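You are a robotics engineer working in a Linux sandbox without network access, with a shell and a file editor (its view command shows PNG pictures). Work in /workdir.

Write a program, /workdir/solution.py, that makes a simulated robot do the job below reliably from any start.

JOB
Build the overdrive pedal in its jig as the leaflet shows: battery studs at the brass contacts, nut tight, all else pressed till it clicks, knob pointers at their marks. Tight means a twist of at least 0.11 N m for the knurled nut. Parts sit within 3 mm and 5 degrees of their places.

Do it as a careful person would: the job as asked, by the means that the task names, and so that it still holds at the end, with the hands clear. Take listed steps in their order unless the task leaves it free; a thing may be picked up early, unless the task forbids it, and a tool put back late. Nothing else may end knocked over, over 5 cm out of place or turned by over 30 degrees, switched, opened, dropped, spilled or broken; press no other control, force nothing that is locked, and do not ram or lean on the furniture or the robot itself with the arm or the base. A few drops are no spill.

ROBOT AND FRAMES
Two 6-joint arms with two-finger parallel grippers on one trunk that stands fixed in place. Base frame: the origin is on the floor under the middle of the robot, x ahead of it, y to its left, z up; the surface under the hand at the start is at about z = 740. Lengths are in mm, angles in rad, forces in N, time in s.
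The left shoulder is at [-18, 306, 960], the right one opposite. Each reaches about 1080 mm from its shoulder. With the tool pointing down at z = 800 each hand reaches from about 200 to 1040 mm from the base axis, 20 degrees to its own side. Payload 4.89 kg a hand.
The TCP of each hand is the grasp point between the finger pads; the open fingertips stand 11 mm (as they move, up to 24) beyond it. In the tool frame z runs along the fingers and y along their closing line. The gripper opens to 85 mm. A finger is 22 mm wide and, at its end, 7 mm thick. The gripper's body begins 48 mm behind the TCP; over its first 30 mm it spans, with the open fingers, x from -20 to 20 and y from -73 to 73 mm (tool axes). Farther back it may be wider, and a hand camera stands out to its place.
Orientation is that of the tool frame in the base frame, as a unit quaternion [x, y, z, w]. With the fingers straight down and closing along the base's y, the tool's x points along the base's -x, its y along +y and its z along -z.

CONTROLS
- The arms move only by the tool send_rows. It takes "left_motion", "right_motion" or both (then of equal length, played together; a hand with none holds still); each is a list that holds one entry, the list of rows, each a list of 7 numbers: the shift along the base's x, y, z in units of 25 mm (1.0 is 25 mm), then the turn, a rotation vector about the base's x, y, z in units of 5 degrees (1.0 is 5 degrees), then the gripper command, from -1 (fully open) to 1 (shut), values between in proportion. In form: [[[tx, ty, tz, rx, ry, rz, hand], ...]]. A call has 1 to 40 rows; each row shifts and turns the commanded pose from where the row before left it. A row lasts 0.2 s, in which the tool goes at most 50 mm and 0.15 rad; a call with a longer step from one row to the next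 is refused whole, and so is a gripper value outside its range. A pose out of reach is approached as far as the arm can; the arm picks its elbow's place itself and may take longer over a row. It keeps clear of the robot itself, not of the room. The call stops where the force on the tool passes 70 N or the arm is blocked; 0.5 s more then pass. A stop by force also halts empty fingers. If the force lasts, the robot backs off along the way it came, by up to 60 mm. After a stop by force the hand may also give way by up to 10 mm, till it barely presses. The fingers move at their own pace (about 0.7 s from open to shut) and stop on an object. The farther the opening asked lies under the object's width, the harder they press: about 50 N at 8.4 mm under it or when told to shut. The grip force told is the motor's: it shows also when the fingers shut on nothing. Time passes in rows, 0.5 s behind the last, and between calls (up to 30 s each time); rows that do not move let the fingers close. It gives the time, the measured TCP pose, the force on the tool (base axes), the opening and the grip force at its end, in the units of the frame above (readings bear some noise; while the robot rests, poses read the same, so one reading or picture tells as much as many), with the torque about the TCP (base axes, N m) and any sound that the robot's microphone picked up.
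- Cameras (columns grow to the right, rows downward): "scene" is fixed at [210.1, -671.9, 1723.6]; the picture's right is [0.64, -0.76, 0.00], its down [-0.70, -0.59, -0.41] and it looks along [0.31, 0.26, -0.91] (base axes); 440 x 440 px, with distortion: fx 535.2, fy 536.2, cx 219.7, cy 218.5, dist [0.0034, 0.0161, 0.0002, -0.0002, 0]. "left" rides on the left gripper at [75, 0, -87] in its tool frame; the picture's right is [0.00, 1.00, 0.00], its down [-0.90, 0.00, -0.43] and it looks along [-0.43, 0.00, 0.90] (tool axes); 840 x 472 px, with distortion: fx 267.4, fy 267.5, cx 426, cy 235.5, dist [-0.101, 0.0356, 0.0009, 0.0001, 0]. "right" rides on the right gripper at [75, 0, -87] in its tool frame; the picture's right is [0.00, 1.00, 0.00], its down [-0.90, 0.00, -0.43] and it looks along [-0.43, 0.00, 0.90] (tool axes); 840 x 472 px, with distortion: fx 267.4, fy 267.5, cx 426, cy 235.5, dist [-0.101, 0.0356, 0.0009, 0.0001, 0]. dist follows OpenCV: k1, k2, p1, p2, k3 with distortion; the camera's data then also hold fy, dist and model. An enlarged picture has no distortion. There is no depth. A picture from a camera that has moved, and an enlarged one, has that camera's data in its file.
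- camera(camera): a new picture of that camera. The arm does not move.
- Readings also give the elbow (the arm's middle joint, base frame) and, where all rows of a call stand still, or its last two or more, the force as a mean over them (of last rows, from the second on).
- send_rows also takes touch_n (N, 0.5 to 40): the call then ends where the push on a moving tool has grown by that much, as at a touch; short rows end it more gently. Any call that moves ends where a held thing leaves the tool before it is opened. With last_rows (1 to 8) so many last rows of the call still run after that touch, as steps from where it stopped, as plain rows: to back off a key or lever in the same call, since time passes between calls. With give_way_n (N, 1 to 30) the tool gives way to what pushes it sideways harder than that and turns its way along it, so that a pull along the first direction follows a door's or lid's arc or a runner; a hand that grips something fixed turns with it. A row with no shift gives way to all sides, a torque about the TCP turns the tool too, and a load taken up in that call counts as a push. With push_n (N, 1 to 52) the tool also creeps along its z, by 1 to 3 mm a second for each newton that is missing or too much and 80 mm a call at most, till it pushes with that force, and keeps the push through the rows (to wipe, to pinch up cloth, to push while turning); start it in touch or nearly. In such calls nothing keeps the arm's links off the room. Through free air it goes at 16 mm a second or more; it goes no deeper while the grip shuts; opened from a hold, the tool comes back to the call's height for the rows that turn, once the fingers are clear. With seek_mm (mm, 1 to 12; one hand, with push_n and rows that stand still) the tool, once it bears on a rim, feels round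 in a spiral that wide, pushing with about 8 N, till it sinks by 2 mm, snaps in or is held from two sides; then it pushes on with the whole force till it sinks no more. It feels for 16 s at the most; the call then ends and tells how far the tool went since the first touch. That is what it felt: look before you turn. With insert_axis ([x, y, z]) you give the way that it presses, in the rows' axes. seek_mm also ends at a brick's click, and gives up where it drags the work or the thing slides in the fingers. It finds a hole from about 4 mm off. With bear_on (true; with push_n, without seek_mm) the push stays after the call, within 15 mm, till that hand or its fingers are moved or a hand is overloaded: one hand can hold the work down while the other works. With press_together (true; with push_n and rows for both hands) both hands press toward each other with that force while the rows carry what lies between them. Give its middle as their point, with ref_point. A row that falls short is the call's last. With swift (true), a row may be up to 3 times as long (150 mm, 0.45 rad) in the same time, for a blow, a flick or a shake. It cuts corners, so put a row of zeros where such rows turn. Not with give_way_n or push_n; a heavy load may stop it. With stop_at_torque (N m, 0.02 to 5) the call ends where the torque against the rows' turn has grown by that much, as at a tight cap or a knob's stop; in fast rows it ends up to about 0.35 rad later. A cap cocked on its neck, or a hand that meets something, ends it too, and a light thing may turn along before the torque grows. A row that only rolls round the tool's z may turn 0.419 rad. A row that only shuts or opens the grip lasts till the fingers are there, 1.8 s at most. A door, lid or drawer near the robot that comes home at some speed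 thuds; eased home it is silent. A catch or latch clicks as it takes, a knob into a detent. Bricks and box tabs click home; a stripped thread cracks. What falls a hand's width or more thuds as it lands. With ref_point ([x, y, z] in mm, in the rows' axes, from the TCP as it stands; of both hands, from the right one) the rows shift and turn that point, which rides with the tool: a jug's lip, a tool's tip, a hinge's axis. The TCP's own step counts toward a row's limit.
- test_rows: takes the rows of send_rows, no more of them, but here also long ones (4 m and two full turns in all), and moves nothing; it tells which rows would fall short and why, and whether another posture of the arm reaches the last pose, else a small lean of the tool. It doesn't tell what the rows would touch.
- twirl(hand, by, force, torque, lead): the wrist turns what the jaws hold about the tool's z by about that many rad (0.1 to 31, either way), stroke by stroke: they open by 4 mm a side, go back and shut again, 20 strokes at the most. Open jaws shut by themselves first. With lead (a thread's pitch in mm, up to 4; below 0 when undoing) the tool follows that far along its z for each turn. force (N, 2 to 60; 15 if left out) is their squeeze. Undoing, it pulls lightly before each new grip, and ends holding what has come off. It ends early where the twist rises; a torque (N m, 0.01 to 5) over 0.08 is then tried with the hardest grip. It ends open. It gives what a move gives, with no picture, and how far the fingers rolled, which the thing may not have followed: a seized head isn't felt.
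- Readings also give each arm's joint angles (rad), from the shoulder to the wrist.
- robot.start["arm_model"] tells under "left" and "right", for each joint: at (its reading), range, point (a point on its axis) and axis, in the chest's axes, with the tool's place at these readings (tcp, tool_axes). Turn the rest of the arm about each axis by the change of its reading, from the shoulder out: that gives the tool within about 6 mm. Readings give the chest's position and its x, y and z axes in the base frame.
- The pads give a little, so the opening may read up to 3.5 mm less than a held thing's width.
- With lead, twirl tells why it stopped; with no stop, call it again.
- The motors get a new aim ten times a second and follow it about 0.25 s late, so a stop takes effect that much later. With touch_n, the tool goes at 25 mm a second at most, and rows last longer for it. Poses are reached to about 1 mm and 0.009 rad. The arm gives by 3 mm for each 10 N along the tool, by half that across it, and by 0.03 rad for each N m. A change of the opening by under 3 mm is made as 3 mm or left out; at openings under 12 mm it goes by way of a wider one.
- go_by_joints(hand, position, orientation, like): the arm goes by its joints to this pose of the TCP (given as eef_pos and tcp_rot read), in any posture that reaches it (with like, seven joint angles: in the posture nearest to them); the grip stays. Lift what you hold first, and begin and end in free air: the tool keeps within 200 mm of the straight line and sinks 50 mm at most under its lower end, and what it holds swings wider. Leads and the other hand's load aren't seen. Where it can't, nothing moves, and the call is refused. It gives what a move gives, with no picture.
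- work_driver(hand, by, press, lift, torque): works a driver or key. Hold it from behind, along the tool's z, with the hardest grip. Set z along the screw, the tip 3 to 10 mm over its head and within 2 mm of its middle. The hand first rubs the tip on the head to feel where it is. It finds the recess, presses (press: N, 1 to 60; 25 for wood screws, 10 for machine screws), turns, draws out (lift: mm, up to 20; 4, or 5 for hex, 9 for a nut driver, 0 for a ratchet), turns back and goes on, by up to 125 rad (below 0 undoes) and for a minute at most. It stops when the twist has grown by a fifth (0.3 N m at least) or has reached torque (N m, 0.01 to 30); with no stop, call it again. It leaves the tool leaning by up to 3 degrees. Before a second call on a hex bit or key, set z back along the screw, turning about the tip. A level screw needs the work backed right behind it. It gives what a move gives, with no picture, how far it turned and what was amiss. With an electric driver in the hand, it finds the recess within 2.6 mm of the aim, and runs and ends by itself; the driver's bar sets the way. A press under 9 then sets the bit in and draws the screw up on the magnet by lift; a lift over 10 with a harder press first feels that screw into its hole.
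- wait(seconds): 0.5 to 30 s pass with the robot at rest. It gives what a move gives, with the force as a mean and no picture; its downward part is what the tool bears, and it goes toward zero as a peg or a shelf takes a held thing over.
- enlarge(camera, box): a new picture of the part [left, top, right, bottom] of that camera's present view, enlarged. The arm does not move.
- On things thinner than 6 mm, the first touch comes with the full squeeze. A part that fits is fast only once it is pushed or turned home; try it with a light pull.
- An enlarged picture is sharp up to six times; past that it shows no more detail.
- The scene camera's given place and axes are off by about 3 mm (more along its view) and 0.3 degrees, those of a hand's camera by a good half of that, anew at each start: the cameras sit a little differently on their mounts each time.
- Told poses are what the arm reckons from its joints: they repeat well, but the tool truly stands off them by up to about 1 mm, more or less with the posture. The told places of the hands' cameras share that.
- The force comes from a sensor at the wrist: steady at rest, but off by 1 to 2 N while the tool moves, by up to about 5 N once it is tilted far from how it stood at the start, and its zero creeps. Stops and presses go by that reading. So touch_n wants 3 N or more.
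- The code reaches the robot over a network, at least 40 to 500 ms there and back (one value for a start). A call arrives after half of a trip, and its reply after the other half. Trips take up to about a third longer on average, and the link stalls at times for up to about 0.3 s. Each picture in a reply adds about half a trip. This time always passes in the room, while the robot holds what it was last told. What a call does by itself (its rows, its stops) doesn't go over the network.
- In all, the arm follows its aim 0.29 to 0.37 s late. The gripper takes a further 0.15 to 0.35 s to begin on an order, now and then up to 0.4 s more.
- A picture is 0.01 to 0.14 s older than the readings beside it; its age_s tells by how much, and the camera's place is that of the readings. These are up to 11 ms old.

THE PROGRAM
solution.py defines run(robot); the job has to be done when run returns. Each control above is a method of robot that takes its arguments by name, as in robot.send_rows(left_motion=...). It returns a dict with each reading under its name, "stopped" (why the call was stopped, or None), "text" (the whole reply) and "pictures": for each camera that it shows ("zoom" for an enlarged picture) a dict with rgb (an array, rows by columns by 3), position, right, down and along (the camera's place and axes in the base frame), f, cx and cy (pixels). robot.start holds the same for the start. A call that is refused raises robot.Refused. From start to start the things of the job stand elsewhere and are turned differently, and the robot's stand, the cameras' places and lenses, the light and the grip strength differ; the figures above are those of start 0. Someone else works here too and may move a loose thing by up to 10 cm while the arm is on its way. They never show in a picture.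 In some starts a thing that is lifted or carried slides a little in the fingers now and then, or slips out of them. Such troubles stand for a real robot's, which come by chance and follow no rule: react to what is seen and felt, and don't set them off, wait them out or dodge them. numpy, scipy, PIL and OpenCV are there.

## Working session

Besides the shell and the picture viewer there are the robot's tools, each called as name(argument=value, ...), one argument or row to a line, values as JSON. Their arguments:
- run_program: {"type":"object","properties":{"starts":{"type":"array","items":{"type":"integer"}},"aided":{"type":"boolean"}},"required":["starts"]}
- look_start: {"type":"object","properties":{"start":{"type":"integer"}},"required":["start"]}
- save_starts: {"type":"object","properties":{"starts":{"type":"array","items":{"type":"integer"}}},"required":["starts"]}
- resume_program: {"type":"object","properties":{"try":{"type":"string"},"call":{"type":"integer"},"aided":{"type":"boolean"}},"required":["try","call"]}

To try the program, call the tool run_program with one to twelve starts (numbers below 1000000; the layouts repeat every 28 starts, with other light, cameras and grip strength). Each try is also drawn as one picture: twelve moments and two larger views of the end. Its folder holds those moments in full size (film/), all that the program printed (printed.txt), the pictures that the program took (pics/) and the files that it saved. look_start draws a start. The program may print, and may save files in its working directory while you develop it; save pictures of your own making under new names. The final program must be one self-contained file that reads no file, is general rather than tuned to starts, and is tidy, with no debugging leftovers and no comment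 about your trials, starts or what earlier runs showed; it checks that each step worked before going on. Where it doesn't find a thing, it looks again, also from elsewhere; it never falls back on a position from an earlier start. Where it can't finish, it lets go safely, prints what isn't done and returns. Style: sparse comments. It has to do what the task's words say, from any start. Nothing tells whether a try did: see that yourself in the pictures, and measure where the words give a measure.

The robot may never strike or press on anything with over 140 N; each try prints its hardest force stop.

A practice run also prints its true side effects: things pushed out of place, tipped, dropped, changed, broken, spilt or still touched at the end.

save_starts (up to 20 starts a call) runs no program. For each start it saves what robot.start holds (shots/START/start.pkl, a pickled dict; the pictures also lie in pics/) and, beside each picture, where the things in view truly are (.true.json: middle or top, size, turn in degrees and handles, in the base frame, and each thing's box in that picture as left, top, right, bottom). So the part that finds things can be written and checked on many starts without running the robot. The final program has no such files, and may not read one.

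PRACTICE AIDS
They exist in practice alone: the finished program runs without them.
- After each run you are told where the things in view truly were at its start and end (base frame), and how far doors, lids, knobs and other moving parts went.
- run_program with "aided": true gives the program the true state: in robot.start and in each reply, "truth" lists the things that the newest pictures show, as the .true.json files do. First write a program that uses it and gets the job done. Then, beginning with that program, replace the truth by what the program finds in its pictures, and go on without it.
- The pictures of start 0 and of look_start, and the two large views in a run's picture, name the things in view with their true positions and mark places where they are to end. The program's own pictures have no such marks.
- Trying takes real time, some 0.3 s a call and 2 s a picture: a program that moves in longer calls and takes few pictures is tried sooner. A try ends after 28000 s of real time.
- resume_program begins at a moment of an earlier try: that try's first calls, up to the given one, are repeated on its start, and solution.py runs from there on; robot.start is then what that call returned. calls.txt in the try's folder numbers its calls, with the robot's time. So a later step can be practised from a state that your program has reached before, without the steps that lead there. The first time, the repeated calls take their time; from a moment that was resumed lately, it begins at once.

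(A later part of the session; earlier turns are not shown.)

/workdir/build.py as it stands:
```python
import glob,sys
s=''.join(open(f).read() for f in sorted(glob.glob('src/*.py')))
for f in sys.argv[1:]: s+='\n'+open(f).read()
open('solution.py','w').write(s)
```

```bash
cd /workdir && export OMP_NUM_THREADS=1 && python3 build.py dev/log.py && (./py dev/flow.py 1 14 19 > tmp/o1.txt 2>&1 & sleep 3; ./py dev/flow.py 4 22 > tmp/o2.txt 2>&1; wait; tail -20 tmp/o1.txt tmp/o2.txt)
```

```text
tail: option used in invalid context -- 2
```

```bash
cd /workdir && cat tmp/o1.txt tmp/o2.txt | tail -n 40
```

```text
542 the pedal is built
layout 1 cpu 19
533 the pedal is built
layout 14 cpu 20
596 the pedal is built
layout 19 cpu 27
698 the pedal is built
layout 4 cpu 31
648 the pedal is built
layout 22 cpu 26
```

run_program(
  starts=[70,71,72,73,74,75,76,77,78,79,80,81],
  aided=true,
)

```text
start 70: the program ran to its end; ended at 737 s after 502 calls; force stops 0; side effects: none; picture: runs/022_start70/film.png
truly, at the start (base frame, mm): block battery middle [489.0, -232.0, 759.0], turned 49.0 degrees; circuit board middle [475.0, -391.0, 779.0], turned -90.0 degrees; amplifier chip middle [419.0, -573.0, 755.0], turned -127.0 degrees; pedal cover middle [526.0, -612.0, 765.0], turned -96.0 degrees; knurled nut middle [407.0, -646.0, 755.0], turned 74.0 degrees; foot switch cap middle [523.0, -818.0, 757.0], turned 31.0 degrees; red knob middle [473.0, -674.0, 759.0], turned -79.0 degrees; yellow knob middle [429.0, -861.0, 748.0], turned 2.0 degrees; blue knob middle [518.0, -719.0, 759.0], turned 37.0 degrees; yellow kids t-shirt middle [662.0, -73.0, 767.0], its own corners (two of the hem, then the upper outer ends) [[593.0, -57.0, 741.0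], [728.0, 37.0, 747.0], [739.0, -99.0, 742.0], [660.0, -86.0, 741.0]], the middle of its top edge [724.0, -101.0, 746.0], 20% lying open
truly, at the end (base frame, mm): block battery middle [422.0, -521.0, 764.0], turned -89.0 degrees; circuit board middle [480.0, -521.0, 785.0], turned -90.0 degrees; amplifier chip middle [467.0, -521.0, 773.0], turned 90.0 degrees; pedal cover middle [466.0, -521.0, 770.0], turned -90.0 degrees; knurled nut middle [448.0, -521.0, 789.0], turned 85.0 degrees; foot switch cap middle [448.0, -521.0, 804.0], turned 48.0 degrees; red knob middle [512.0, -506.0, 794.0], turned -90.0 degrees; yellow knob middle [486.0, -521.0, 794.0], turned -90.0 degrees; blue knob middle [512.0, -536.0, 794.0], turned -91.0 degrees; pedal base plate middle [466.0, -521.0, 760.0], turned -90.0 degrees; pedal kit board middle [446.0, -521.0, 749.0], turned -90.0 degrees; pedal leaflet middle [751.0, -611.0, 873.0], turned -91.0 degrees
446 red knob: it has slipped in the fingers
523 blue knob: a move ended early: stopped in row 9 (right hand): the held
737 the pedal is built

start 71: the program ran to its end; ended at 763 s after 476 calls; force stops 0; side effects: none; picture: runs/022_start71/film.png
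truly, at the start (base frame, mm): block battery middle [428.0, -258.0, 759.0], turned 178.0 degrees; circuit board middle [524.0, -341.0, 779.0], turned -90.0 degrees; amplifier chip middle [414.0, -434.0, 755.0], turned 0.0 degrees; pedal cover middle [574.0, -621.0, 765.0], turned 11.0 degrees; knurled nut middle [403.0, -558.0, 755.0], turned 173.0 degrees; foot switch cap middle [396.0, -755.0, 757.0], turned -67.0 degrees; red knob middle [440.0, -705.0, 759.0], turned 1.0 degrees; yellow knob middle [506.0, -741.0, 759.0], turned -130.0 degrees; blue knob middle [571.0, -711.0, 759.0], turned -26.0 degrees; yellow kids t-shirt middle [712.0, -23.0, 767.0], its own corners (two of the hem, then the upper outer ends) [[643.0, -8.0, 741.0], [778.0, 87.0, 747.0], [788.0, -50.0, 742.0], [710.0, -36.0, 741.0]], the middle of its top edge [774.0, -51.0, 746.0], 20% lying open
truly, at the end (base frame, mm): block battery middle [474.0, -472.0, 764.0], turned -90.0 degrees; circuit board middle [531.0, -471.0, 785.0], turned -90.0 degrees; amplifier chip middle [518.0, -471.0, 773.0], turned -90.0 degrees; pedal cover middle [517.0, -471.0, 770.0], turned -90.0 degrees; knurled nut middle [499.0, -471.0, 789.0], turned -165.0 degrees; foot switch cap middle [499.0, -471.0, 804.0], turned -55.0 degrees; red knob middle [563.0, -456.0, 794.0], turned -91.0 degrees; yellow knob middle [537.0, -471.0, 794.0], turned -90.0 degrees; blue knob middle [563.0, -486.0, 794.0], turned -91.0 degrees; pedal base plate middle [517.0, -471.0, 760.0], turned -90.0 degrees; pedal leaflet middle [797.0, -434.0, 873.0], turned -81.0 degrees; pedal kit board middle [496.0, -471.0, 749.0], turned -90.0 degrees
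200 cover: a move ended early: stopped in row 4 (right hand): the held thi
616 blue knob: it has slipped in the fingers
762 the pedal is built

start 72: the program ran to its end; ended at 658 s after 391 calls; force stops 0; side effects: none; picture: runs/022_start72/film.png
truly, at the start (base frame, mm): block battery middle [459.0, -142.0, 759.0], turned 13.0 degrees; circuit board middle [346.0, -239.0, 772.0], turned 23.0 degrees; amplifier chip middle [447.0, -532.0, 755.0], turned 94.0 degrees; pedal cover middle [501.0, -305.0, 765.0], turned 171.0 degrees; knurled nut middle [315.0, -559.0, 750.0], turned 114.0 degrees; foot switch cap middle [501.0, -713.0, 757.0], turned 66.0 degrees; red knob middle [422.0, -623.0, 759.0], turned -129.0 degrees; yellow knob middle [337.0, -708.0, 759.0], turned 37.0 degrees; blue knob middle [502.0, -632.0, 759.0], turned 115.0 degrees; yellow kids t-shirt middle [662.0, 27.0, 767.0], its own corners (two of the hem, then the upper outer ends) [[593.0, 43.0, 741.0], [728.0, 137.0, 747.0], [738.0, 1.0, 742.0], [660.0, 14.0, 741.0]], the middle of its top edge [724.0, -1.0, 746.0], 20% lying open; pedal leaflet middle [697.0, -382.0, 873.0], turned -88.0 degrees
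truly, at the end (base frame, mm): block battery middle [422.0, -420.0, 764.0], turned -90.0 degrees; circuit board middle [481.0, -420.0, 785.0], turned -90.0 degrees; amplifier chip middle [468.0, -420.0, 773.0], turned 90.0 degrees; pedal cover middle [467.0, -420.0, 770.0], turned -90.0 degrees; knurled nut middle [449.0, -420.0, 789.0], turned 132.0 degrees; foot switch cap middle [449.0, -420.0, 804.0], turned 86.0 degrees; red knob middle [513.0, -405.0, 794.0], turned -91.0 degrees; yellow knob middle [487.0, -420.0, 794.0], turned -92.0 degrees; blue knob middle [513.0, -435.0, 794.0], turned -89.0 degrees; pedal leaflet middle [697.0, -382.0, 873.0], turned -88.0 degrees; pedal base plate middle [467.0, -420.0, 760.0], turned -90.0 degrees; pedal kit board middle [446.0, -421.0, 749.0], turned -90.0 degrees
658 the pedal is built

start 73: the program ran to its end; ended at 638 s after 392 calls; force stops 0; side effects: none; picture: runs/022_start73/film.png
truly, at the start (base frame, mm): block battery middle [640.0, 117.0, 759.0], turned 78.0 degrees; circuit board middle [588.0, -30.0, 772.0], turned 120.0 degrees; amplifier chip middle [719.0, -15.0, 755.0], turned 129.0 degrees; pedal cover middle [819.0, -141.0, 765.0], turned 159.0 degrees; knurled nut middle [846.0, -291.0, 755.0], turned -121.0 degrees; foot switch cap middle [943.0, -313.0, 757.0], turned -33.0 degrees; red knob middle [905.0, -208.0, 759.0], turned 48.0 degrees; yellow knob middle [991.0, -215.0, 759.0], turned -45.0 degrees; blue knob middle [906.0, -67.0, 759.0], turned 94.0 degrees; yellow kids t-shirt middle [591.0, 417.0, 767.0], its own corners (two of the hem, then the upper outer ends) [[531.0, 379.0, 741.0], [559.0, 541.0, 747.0], [663.0, 452.0, 742.0], [599.0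, 406.0, 741.0]], the middle of its top edge [654.0, 441.0, 746.0], 20% lying open; pedal kit board middle [754.0, -53.0, 749.0], turned -45.0 degrees; pedal base plate middle [769.0, -39.0, 760.0], turned -45.0 degrees
truly, at the end (base frame, mm): block battery middle [738.0, -70.0, 764.0], turned -44.0 degrees; circuit board middle [780.0, -29.0, 785.0], turned -45.0 degrees; amplifier chip middle [771.0, -38.0, 773.0], turned 135.0 degrees; pedal cover middle [769.0, -39.0, 770.0], turned -45.0 degrees; knurled nut middle [757.0, -51.0, 789.0], turned -106.0 degrees; foot switch cap middle [757.0, -51.0, 804.0], turned -4.0 degrees; red knob middle [791.0, 4.0, 794.0], turned -47.0 degrees; yellow knob middle [784.0, -25.0, 794.0], turned -45.0 degrees; blue knob middle [813.0, -17.0, 794.0], turned -46.0 degrees; pedal base plate middle [769.0, -39.0, 760.0], turned -45.0 degrees; pedal kit board middle [755.0, -53.0, 749.0], turned -45.0 degrees; pedal leaflet middle [1013.0, 110.0, 873.0], turned -45.0 degrees
638 the pedal is built

start 74: the program ran to its end; ended at 645 s after 422 calls; force stops 0; side effects: none; picture: runs/022_start74/film.png
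truly, at the start (base frame, mm): block battery middle [459.0, -298.0, 759.0], turned -125.0 degrees; circuit board middle [364.0, -344.0, 771.0], turned 61.0 degrees; amplifier chip middle [416.0, -459.0, 755.0], turned -139.0 degrees; pedal cover middle [403.0, -679.0, 765.0], turned -179.0 degrees; knurled nut middle [485.0, -666.0, 755.0], turned 151.0 degrees; foot switch cap middle [472.0, -795.0, 757.0], turned -47.0 degrees; red knob middle [526.0, -664.0, 759.0], turned 36.0 degrees; yellow knob middle [542.0, -763.0, 759.0], turned 143.0 degrees; blue knob middle [611.0, -660.0, 759.0], turned -56.0 degrees; yellow kids t-shirt middle [712.0, -23.0, 767.0], its own corners (two of the hem, then the upper outer ends) [[643.0, -7.0, 741.0], [778.0, 87.0, 747.0], [788.0, -49.0, 742.0], [710.0, -36.0, 741.0]], the middle of its top edge [774.0, -51.0, 746.0], 20% lying open; pedal kit board middle [496.0, -471.0, 749.0], turned -90.0 degrees
truly, at the end (base frame, mm): block battery middle [474.0, -472.0, 764.0], turned -89.0 degrees; circuit board middle [532.0, -472.0, 785.0], turned -90.0 degrees; amplifier chip middle [519.0, -472.0, 773.0], turned -90.0 degrees; pedal cover middle [517.0, -472.0, 770.0], turned -90.0 degrees; knurled nut middle [500.0, -472.0, 789.0], turned 175.0 degrees; foot switch cap middle [500.0, -472.0, 804.0], turned -30.0 degrees; red knob middle [563.0, -457.0, 794.0], turned -91.0 degrees; yellow knob middle [537.0, -472.0, 794.0], turned -90.0 degrees; blue knob middle [563.0, -487.0, 794.0], turned -89.0 degrees; pedal base plate middle [517.0, -472.0, 760.0], turned -90.0 degrees; pedal leaflet middle [815.0, -496.0, 873.0], turned -92.0 degrees; pedal kit board middle [496.0, -471.0, 749.0], turned -90.0 degrees
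221 cover: it has slipped in the fingers
645 the pedal is built

start 75: the program ran to its end; ended at 796 s after 445 calls; force stops 0; side effects: none; picture: runs/022_start75/film.png
truly, at the start (base frame, mm): block battery middle [492.0, 100.0, 759.0], turned -8.0 degrees; circuit board middle [526.0, -9.0, 771.0], turned -28.0 degrees; amplifier chip middle [682.0, -171.0, 750.0], turned 36.0 degrees; pedal cover middle [776.0, -177.0, 765.0], turned 111.0 degrees; knurled nut middle [839.0, -308.0, 755.0], turned 153.0 degrees; foot switch cap middle [1048.0, -188.0, 757.0], turned 144.0 degrees; red knob middle [900.0, -220.0, 759.0], turned -72.0 degrees; yellow knob middle [966.0, -267.0, 759.0], turned -155.0 degrees; blue knob middle [914.0, -173.0, 759.0], turned 154.0 degrees; pedal leaflet middle [907.0, 176.0, 873.0], turned -38.0 degrees; pedal base plate middle [769.0, -39.0, 760.0], turned -45.0 degrees; pedal kit board middle [754.0, -53.0, 749.0], turned -45.0 degrees; yellow kids t-shirt middle [591.0, 417.0, 767.0], its own corners (two of the hem, then the upper outer ends) [[531.0, 379.0, 741.0], [559.0, 541.0, 747.0], [663.0, 452.0, 742.0], [599.0, 406.0, 741.0]], the middle of its top edge [654.0, 441.0, 746.0], 20% lying open
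truly, at the end (base frame, mm): block battery middle [739.0, -70.0, 764.0], turned -45.0 degrees; circuit board middle [780.0, -28.0, 785.0], turned -45.0 degrees; amplifier chip middle [771.0, -38.0, 773.0], turned 135.0 degrees; pedal cover middle [770.0, -39.0, 770.0], turned -45.0 degrees; knurled nut middle [757.0, -51.0, 789.0], turned 161.0 degrees; foot switch cap middle [757.0, -51.0, 804.0], turned 138.0 degrees; red knob middle [792.0, 4.0, 794.0], turned -45.0 degrees; yellow knob middle [784.0, -25.0, 794.0], turned -46.0 degrees; blue knob middle [813.0, -17.0, 794.0], turned -44.0 degrees; pedal base plate middle [770.0, -39.0, 760.0], turned -45.0 degrees; pedal leaflet middle [907.0, 176.0, 873.0], turned -38.0 degrees; pedal kit board middle [755.0, -53.0, 749.0], turned -45.0 degrees
795 the pedal is built

start 76: the program ran to its end; ended at 698 s after 370 calls; force stops 0; side effects: none; picture: runs/022_start76/film.png
truly, at the start (base frame, mm): block battery middle [464.0, -123.0, 759.0], turned -173.0 degrees; circuit board middle [423.0, -224.0, 772.0], turned 83.0 degrees; amplifier chip middle [604.0, -352.0, 755.0], turned -17.0 degrees; pedal cover middle [629.0, -570.0, 765.0], turned -56.0 degrees; knurled nut middle [407.0, -580.0, 744.0], turned 131.0 degrees; foot switch cap middle [597.0, -719.0, 757.0], turned 38.0 degrees; red knob middle [459.0, -632.0, 759.0], turned 85.0 degrees; yellow knob middle [463.0, -745.0, 759.0], turned -10.0 degrees; blue knob middle [534.0, -651.0, 759.0], turned -91.0 degrees; pedal kit board middle [546.0, -421.0, 749.0], turned -90.0 degrees; pedal base plate middle [566.0, -421.0, 760.0], turned -90.0 degrees; yellow kids t-shirt middle [762.0, 27.0, 767.0], its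 own corners (two of the hem, then the upper outer ends) [[693.0, 43.0, 741.0], [828.0, 137.0, 747.0], [838.0, 1.0, 742.0], [760.0, 14.0, 741.0]], the middle of its top edge [824.0, -1.0, 746.0], 20% lying open
truly, at the end (base frame, mm): block battery middle [522.0, -420.0, 764.0], turned -90.0 degrees; circuit board middle [580.0, -420.0, 785.0], turned -90.0 degrees; amplifier chip middle [567.0, -420.0, 773.0], turned -90.0 degrees; pedal cover middle [566.0, -420.0, 770.0], turned -90.0 degrees; knurled nut middle [548.0, -420.0, 789.0], turned 141.0 degrees; foot switch cap middle [548.0, -420.0, 805.0], turned 58.0 degrees; red knob middle [612.0, -405.0, 794.0], turned -91.0 degrees; yellow knob middle [586.0, -420.0, 794.0], turned -90.0 degrees; blue knob middle [612.0, -435.0, 794.0], turned -91.0 degrees; pedal base plate middle [566.0, -420.0, 760.0], turned -90.0 degrees; pedal leaflet middle [849.0, -343.0, 873.0], turned -98.0 degrees; pedal kit board middle [546.0, -421.0, 749.0], turned -90.0 degrees
698 the pedal is built

start 77: the program ran to its end; ended at 558 s after 372 calls; force stops 0; side effects: none; picture: runs/022_start77/film.png
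truly, at the start (base frame, mm): block battery middle [595.0, -132.0, 759.0], turned -16.0 degrees; circuit board middle [570.0, -275.0, 777.0], turned 42.0 degrees; amplifier chip middle [530.0, -414.0, 755.0], turned -117.0 degrees; pedal cover middle [694.0, -536.0, 765.0], turned 43.0 degrees; knurled nut middle [544.0, -513.0, 755.0], turned -83.0 degrees; foot switch cap middle [586.0, -731.0, 757.0], turned 63.0 degrees; red knob middle [584.0, -533.0, 759.0], turned -164.0 degrees; yellow knob middle [560.0, -684.0, 759.0], turned -60.0 degrees; blue knob middle [688.0, -654.0, 759.0], turned -36.0 degrees; pedal kit board middle [596.0, -421.0, 749.0], turned -90.0 degrees; pedal base plate middle [616.0, -421.0, 760.0], turned -90.0 degrees; yellow kids t-shirt middle [812.0, 27.0, 767.0], its own corners (two of the hem, then the upper outer ends) [[743.0, 43.0, 741.0], [878.0, 138.0, 747.0], [888.0, 1.0, 742.0], [810.0, 14.0, 741.0]], the middle of its top edge [874.0, -1.0, 746.0], 20% lying open
truly, at the end (base frame, mm): block battery middle [573.0, -420.0, 764.0], turned -90.0 degrees; circuit board middle [631.0, -421.0, 785.0], turned -90.0 degrees; amplifier chip middle [618.0, -421.0, 773.0], turned -90.0 degrees; pedal cover middle [617.0, -421.0, 770.0], turned -90.0 degrees; knurled nut middle [599.0, -421.0, 789.0], turned -74.0 degrees; foot switch cap middle [599.0, -421.0, 805.0], turned 58.0 degrees; red knob middle [663.0, -406.0, 794.0], turned -90.0 degrees; yellow knob middle [637.0, -421.0, 794.0], turned -91.0 degrees; blue knob middle [663.0, -436.0, 794.0], turned -90.0 degrees; pedal base plate middle [617.0, -421.0, 760.0], turned -90.0 degrees; pedal leaflet middle [897.0, -341.0, 873.0], turned -95.0 degrees; pedal kit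 board middle [596.0, -421.0, 749.0], turned -90.0 degrees
558 the pedal is built

start 78: the program ran to its end; ended at 741 s after 450 calls; force stops 0; side effects: none; picture: runs/022_start78/film.png
truly, at the start (base frame, mm): block battery middle [540.0, 115.0, 759.0], turned 69.0 degrees; circuit board middle [652.0, 106.0, 778.0], turned 169.0 degrees; amplifier chip middle [627.0, -50.0, 744.0], turned -139.0 degrees; pedal cover middle [782.0, -113.0, 765.0], turned 96.0 degrees; knurled nut middle [866.0, -190.0, 755.0], turned 43.0 degrees; foot switch cap middle [886.0, -306.0, 746.0], turned 118.0 degrees; red knob middle [896.0, -151.0, 759.0], turned -50.0 degrees; yellow knob middle [1024.0, -191.0, 748.0], turned -111.0 degrees; blue knob middle [957.0, -45.0, 759.0], turned -73.0 degrees; pedal base plate middle [769.0, 32.0, 760.0], turned -45.0 degrees; pedal kit board middle [754.0, 18.0, 749.0], turned -45.0 degrees; pedal leaflet middle [960.0, 254.0, 873.0], turned -32.0 degrees; yellow kids t-shirt middle [591.0, 487.0, 767.0], its own corners (two of the hem, then the upper outer ends) [[531.0, 449.0, 741.0], [559.0, 612.0, 747.0], [663.0, 522.0, 742.0], [599.0, 476.0, 741.0]], the middle of its top edge [654.0, 511.0, 746.0], 20% lying open
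truly, at the end (base frame, mm): block battery middle [738.0, 1.0, 764.0], turned -45.0 degrees; circuit board middle [779.0, 42.0, 785.0], turned -46.0 degrees; amplifier chip middle [770.0, 33.0, 773.0], turned -46.0 degrees; pedal cover middle [769.0, 32.0, 770.0], turned -45.0 degrees; knurled nut middle [756.0, 20.0, 789.0], turned 52.0 degrees; foot switch cap middle [756.0, 20.0, 804.0], turned 101.0 degrees; red knob middle [791.0, 75.0, 794.0], turned -45.0 degrees; yellow knob middle [783.0, 46.0, 794.0], turned -45.0 degrees; blue knob middle [812.0, 54.0, 794.0], turned -46.0 degrees; pedal base plate middle [769.0, 32.0, 760.0], turned -45.0 degrees; pedal kit board middle [754.0, 18.0, 749.0], turned -45.0 degrees; pedal leaflet middle [960.0, 254.0, 873.0], turned -32.0 degrees
741 the pedal is built

start 79: the program ran to its end; ended at 735 s after 388 calls; force stops 0; side effects: none; picture: runs/022_start79/film.png
truly, at the start (base frame, mm): block battery middle [523.0, -228.0, 759.0], turned 123.0 degrees; circuit board middle [473.0, -393.0, 772.0], turned -179.0 degrees; amplifier chip middle [378.0, -502.0, 755.0], turned -111.0 degrees; pedal cover middle [458.0, -636.0, 765.0], turned -25.0 degrees; knurled nut middle [436.0, -731.0, 755.0], turned -90.0 degrees; foot switch cap middle [467.0, -785.0, 757.0], turned -116.0 degrees; red knob middle [550.0, -717.0, 759.0], turned -109.0 degrees; yellow knob middle [530.0, -790.0, 759.0], turned 177.0 degrees; blue knob middle [605.0, -721.0, 759.0], turned 160.0 degrees; pedal base plate middle [516.0, -521.0, 760.0], turned -90.0 degrees; pedal kit board middle [496.0, -521.0, 749.0], turned -90.0 degrees; yellow kids t-shirt middle [712.0, -73.0, 767.0], its own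 corners (two of the hem, then the upper outer ends) [[643.0, -57.0, 741.0], [778.0, 37.0, 747.0], [789.0, -99.0, 742.0], [710.0, -86.0, 741.0]], the middle of its top edge [774.0, -101.0, 746.0], 20% lying open; pedal leaflet middle [803.0, -532.0, 873.0], turned -76.0 degrees
truly, at the end (base frame, mm): block battery middle [474.0, -522.0, 764.0], turned -90.0 degrees; circuit board middle [532.0, -522.0, 785.0], turned -90.0 degrees; amplifier chip middle [519.0, -522.0, 773.0], turned -89.0 degrees; pedal cover middle [517.0, -522.0, 770.0], turned -90.0 degrees; knurled nut middle [500.0, -522.0, 789.0], turned -73.0 degrees; foot switch cap middle [500.0, -522.0, 804.0], turned -92.0 degrees; red knob middle [563.0, -507.0, 794.0], turned -91.0 degrees; yellow knob middle [537.0, -522.0, 794.0], turned -89.0 degrees; blue knob middle [563.0, -537.0, 794.0], turned -91.0 degrees; pedal leaflet middle [803.0, -532.0, 873.0], turned -76.0 degrees; pedal base plate middle [517.0, -522.0, 760.0], turned -90.0 degrees; pedal kit board middle [497.0, -521.0, 749.0], turned -90.0 degrees
735 the pedal is built

start 80: the program ran to its end; ended at 745 s after 409 calls; force stops 0; side effects: none; picture: runs/022_start80/film.png
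truly, at the start (base frame, mm): block battery middle [465.0, -200.0, 759.0], turned 81.0 degrees; circuit board middle [599.0, -291.0, 779.0], turned 99.0 degrees; amplifier chip middle [453.0, -330.0, 755.0], turned 8.0 degrees; pedal cover middle [609.0, -519.0, 765.0], turned 62.0 degrees; knurled nut middle [484.0, -530.0, 755.0], turned 97.0 degrees; foot switch cap middle [410.0, -750.0, 750.0], turned -123.0 degrees; red knob middle [579.0, -601.0, 759.0], turned -166.0 degrees; yellow knob middle [624.0, -670.0, 759.0], turned 12.0 degrees; blue knob middle [657.0, -610.0, 759.0], turned -69.0 degrees; yellow kids t-shirt middle [762.0, 27.0, 767.0], its own corners (two of the hem, then the upper outer ends) [[693.0, 42.0, 741.0], [828.0, 137.0, 747.0], [838.0, 0.0, 742.0], [760.0, 14.0, 741.0]], the middle of its top edge [824.0, -1.0, 746.0], 20% lying open; pedal base plate middle [566.0, -421.0, 760.0], turned -90.0 degrees; pedal kit board middle [546.0, -421.0, 749.0], turned -90.0 degrees
truly, at the end (base frame, mm): block battery middle [523.0, -421.0, 764.0], turned -90.0 degrees; circuit board middle [581.0, -421.0, 785.0], turned -90.0 degrees; amplifier chip middle [568.0, -421.0, 773.0], turned -90.0 degrees; pedal cover middle [567.0, -421.0, 770.0], turned -90.0 degrees; knurled nut middle [549.0, -421.0, 789.0], turned 117.0 degrees; foot switch cap middle [549.0, -421.0, 804.0], turned -46.0 degrees; red knob middle [613.0, -406.0, 794.0], turned -90.0 degrees; yellow knob middle [587.0, -421.0, 794.0], turned -90.0 degrees; blue knob middle [613.0, -436.0, 794.0], turned -90.0 degrees; pedal leaflet middle [829.0, -478.0, 873.0], turned -98.0 degrees; pedal base plate middle [567.0, -421.0, 760.0], turned -90.0 degrees; pedal kit board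 middle [546.0, -421.0, 749.0], turned -90.0 degrees
744 the pedal is built

start 81: the program ran to its end; ended at 753 s after 509 calls; force stops 0; side effects: none; picture: runs/022_start81/film.png
truly, at the start (base frame, mm): block battery middle [573.0, 45.0, 759.0], turned -76.0 degrees; circuit board middle [719.0, 101.0, 777.0], turned 20.0 degrees; amplifier chip middle [742.0, 12.0, 755.0], turned 108.0 degrees; pedal cover middle [798.0, -160.0, 765.0], turned -57.0 degrees; knurled nut middle [812.0, -275.0, 755.0], turned -176.0 degrees; foot switch cap middle [867.0, -305.0, 757.0], turned -77.0 degrees; red knob middle [930.0, -194.0, 759.0], turned 1.0 degrees; yellow knob middle [981.0, -257.0, 759.0], turned -136.0 degrees; blue knob middle [891.0, -89.0, 759.0], turned 94.0 degrees; pedal kit board middle [754.0, -53.0, 749.0], turned -45.0 degrees; pedal base plate middle [769.0, -39.0, 760.0], turned -45.0 degrees; yellow kids t-shirt middle [591.0, 417.0, 767.0], its own corners (two of the hem, then the upper outer ends) [[531.0, 379.0, 741.0], [559.0, 541.0, 747.0], [663.0, 452.0, 742.0], [599.0, 406.0, 741.0]], the middle of its top edge [654.0, 441.0, 746.0], 20% lying open
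truly, at the end (base frame, mm): block battery middle [739.0, -70.0, 764.0], turned -45.0 degrees; circuit board middle [780.0, -29.0, 785.0], turned -45.0 degrees; amplifier chip middle [771.0, -38.0, 773.0], turned 135.0 degrees; pedal cover middle [770.0, -39.0, 770.0], turned -45.0 degrees; knurled nut middle [758.0, -51.0, 789.0], turned -164.0 degrees; foot switch cap middle [758.0, -51.0, 804.0], turned 164.0 degrees; red knob middle [792.0, 4.0, 794.0], turned -45.0 degrees; yellow knob middle [784.0, -25.0, 794.0], turned -44.0 degrees; blue knob middle [813.0, -17.0, 794.0], turned -47.0 degrees; pedal base plate middle [770.0, -39.0, 760.0], turned -45.0 degrees; pedal kit board middle [755.0, -53.0, 749.0], turned -45.0 degrees; pedal leaflet middle [1007.0, 137.0, 873.0], turned -35.0 degrees
142 battery: a move ended early: stopped in row 1 (right hand): the held t
177 battery: a move ended early: stopped in row 6 (right hand): the held t
480 cap: it has slipped in the fingers
753 the pedal is built
```

```bash
cd /workdir && cp -r src tmp/src_022 && for s in 70 71 72 73 74 75 76 77 78 79 80 81; do echo "$s snaps $(grep -c 'snap' runs/022_start$s/log.txt) pops $(grep -c 'pop' runs/022_start$s/log.txt) $(grep 'sits.*' runs/022_start$s/log.txt | grep '^<' | awk '{print $5,$6,$7,$8,$(NF-6),$(NF-5),$(NF-4)}' | sed -n 5,7p | tr '\n' '|')"; done; grep -n -A32 '> grip cap' runs/022_start76/log.txt | cut -c1-230 | tail -n 36
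```

```text
70 snaps 7 pops 0 True [465.1, -520.3, 769.0] [466.0, -520.0, 770.0]|True [448.0, -520.4, 788.6] [448.0, -521.0, 789.0]|True [448.2, -520.3, 803.4] [449.0, -521.0, 805.0]|
71 snaps 7 pops 0 True [517.0, -471.9, 769.6] [516.0, -472.0, 770.0]|True [499.5, -471.1, 789.2] [499.0, -471.0, 789.0]|True [499.6, -471.1, 804.1] [499.0, -471.0, 805.0]|
72 snaps 7 pops 0 True [465.6, -421.3, 769.5] [466.0, -421.0, 770.0]|True [448.5, -420.8, 789.3] [449.0, -421.0, 789.0]|True [448.8, -421.0, 804.0] [449.0, -421.0, 805.0]|
73 snaps 7 pops 0 True [768.3, -39.6, 769.8] [768.0, -39.0, 770.0]|True [756.8, -51.9, 789.4] [757.0, -51.0, 789.0]|True [756.8, -51.6, 804.1] [757.0, -51.0, 804.0]|
74 snaps 7 pops 0 True [515.4, -471.1, 769.5] [516.0, -471.0, 770.0]|True [498.7, -471.3, 789.2] [499.0, -471.0, 789.0]|True [498.9, -471.3, 804.1] [499.0, -471.0, 804.0]|
75 snaps 7 pops 0 True [769.4, -39.4, 769.6] [769.0, -39.0, 770.0]|True [757.3, -51.2, 789.3] [757.0, -51.0, 789.0]|True [757.1, -51.3, 804.2] [756.0, -51.0, 805.0]|
76 snaps 7 pops 0 True [566.2, -419.3, 769.4] [566.0, -420.0, 770.0]|True [548.8, -419.6, 789.1] [549.0, -421.0, 789.0]|True [548.8, -419.8, 804.0] [549.0, -421.0, 805.0]|
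77 snaps 7 pops 0 True [616.9, -419.9, 769.4] [617.0, -420.0, 770.0]|True [599.8, -420.2, 789.2] [599.0, -420.0, 789.0]|True [599.5, -420.4, 804.1] [599.0, -420.0, 805.0]|
78 snaps 7 pops 0 True [768.2, 33.4, 769.2] [769.0, 32.0, 770.0]|True [757.0, 20.1, 789.0] [757.0, 20.0, 789.0]|True [757.0, 20.4, 803.7] [756.0, 20.0, 805.0]|
79 snaps 7 pops 0 True [517.0, -521.4, 769.5] [517.0, -521.0, 770.0]|True [499.6, -521.1, 789.4] [499.0, -521.0, 789.0]|True [499.6, -521.5, 804.4] [499.0, -521.0, 805.0]|
80 snaps 7 pops 0 True [565.4, -420.0, 769.4] [565.0, -420.0, 770.0]|True [548.9, -420.1, 789.0] [549.0, -421.0, 789.0]|True [548.5, -420.2, 803.8] [549.0, -421.0, 805.0]|
81 snaps 7 pops 0 True [767.9, -38.9, 769.4] [768.0, -39.0, 770.0]|True [756.9, -51.2, 789.1] [757.0, -51.0, 789.0]|True [756.4, -51.4, 803.8] [757.0, -52.0, 805.0]|
417:> grip cap
418-   #271 t518.5 r send_rows 4  [596.8, -717.2, 831.8] lean 0 q6 -0.38 F [0.0, 0.1, 0.3] M 0.01 w 31.2 
419-   #272 t520.0 r send_rows 2  [597.6, -718.1, 821.4] lean 0 q6 -0.38 F [-0.3, 0.1, 0.9] M 0.04 w 31.2 
420-   #273 t520.0 r enlarge  {'camera': 'right', 'box': [389, 202, 461, 274]}
421-      support in grip: 0.69 at [597.32, -717.9, 751.16] yaw 152.4 tilt 0.0
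422-   #274 t523.8 r send_rows 9 {'touch_n': 7} [597.5, -718.0, 777.4] lean 0 q6 -0.39 F [-0.2, 0.4, 1.1] M 0.03 w 31.2 
423-   #275 t525.6 r send_rows 1  [597.5, -718.0, 777.4] lean 0 q6 -0.39 F [-0.3, 0.3, 1.1] M 0.03 w 20.7 
424-< grip cpu 0.1 [0.2, -0.06, 26.24] yaw 8.5 tilt 179.9
425-   #276 t527.4 r send_rows 4 {'touch_n': 12} [597.4, -717.7, 797.6] lean 0 q6 -0.39 F [-1.4, -0.1, 0.3] M -0.01 w 20.7 
426-> lower cap
427-   #277 t529.1 r send_rows 3  [597.5, -717.9, 847.1] lean 0 q6 -0.39 F [-0.1, 0.3, 0.4] M 0.00 w 20.7 
428-   #278 t531.9 r send_rows 8  [549.3, -419.3, 849.2] lean 0 q6 -0.27 F [-0.6, -1.0, 0.8] M 0.01 w 20.7 
429-> check_hold
430-   #279 t531.9 r enlarge  {'camera': 'right', 'box': [380, 233, 471, 324]}
431-      support in check_hold: 0.70 at [549.15, -419.18, 822.8] yaw 171.2 tilt 0.1
432-      support in check_hold: 0.70 at [549.34, -419.18, 822.55] yaw 171.2 tilt 0.1
433-< check_hold cpu 0.1 True [0.17, 0.51, 26.24] yaw 8.5 tilt 179.9 centre [ 549.1 -418.8  829. ] TRUE [549.0, -420.0, 828.0] yaw 57.0 tilt 0
434-> sight_plate
435-   #280 t531.9 r enlarge  {'camera': 'right', 'box': [314, 148, 536, 369]}
436-      support in sight_plate: 0.58 at [566.25, -419.98, 751.35] yaw -90.4 tilt 0.1
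437-< sight_plate cpu 0.1 [566.25, -419.98, 751.35] yaw -90.4 tilt 0.1
438-   #281 t534.8 r send_rows 2  [548.9, -420.7, 847.0] lean 0 q6 -0.27 F [-0.9, 0.2, 0.7] M 0.02 w 20.7 
439-   #282 t536.5 r send_rows 3 {'touch_n': 10} [548.6, -420.5, 835.9] lean 0 q6 -0.27 F [-0.4, 0.2, 1.3] M 0.02 w 20.7 
440-   #283 t538.9 r send_rows 6 {'touch_n': 6} [548.7, -420.4, 825.8] lean 0 q6 -0.27 F [-0.2, -0.5, 1.2] M 0.01 w 20.7 stopped in row 6 (right hand): TOUCH
441-< lower cpu 0.3 [0.26, 0.13, 1.69] yaw -0.1 tilt 0.1
442-   #284 t540.8 r send_rows 4 {'push_n': 10} [549.1, -420.5, 825.6] lean 0 q6 -0.27 F [-1.6, -0.5, 10.3] M 0.02 w 20.7 
443-   #285 t542.8 r send_rows 4 {'push_n': 20} [549.1, -420.2, 825.3] lean 0 q6 -0.27 F [-2.5, -0.7, 19.9] M 0.02 w 20.7 
444-   #286 t544.7 r send_rows 4 {'push_n': 2} [548.3, -420.4, 825.6] lean 0 q6 -0.27 F [0.9, 0.3, 3.3] M 0.01 w 20.7 
445-   #287 t546.5 r send_rows 1  [548.6, -420.7, 824.8] lean 0 q6 -0.28 F [-0.3, -0.2, 0.9] M 0.01 w 30.0 heard: snap
446-   #288 t549.4 r send_rows 9 {'touch_n': 12} [548.6, -420.5, 869.9] lean 0 q6 -0.28 F [-0.5, 0.5, 0.3] M -0.01 w 30.0 
447-> sits cap
448-> sight_plate
449-   #289 t549.4 r enlarge  {'camera': 'right', 'box': [326, 146, 526, 346]}
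```

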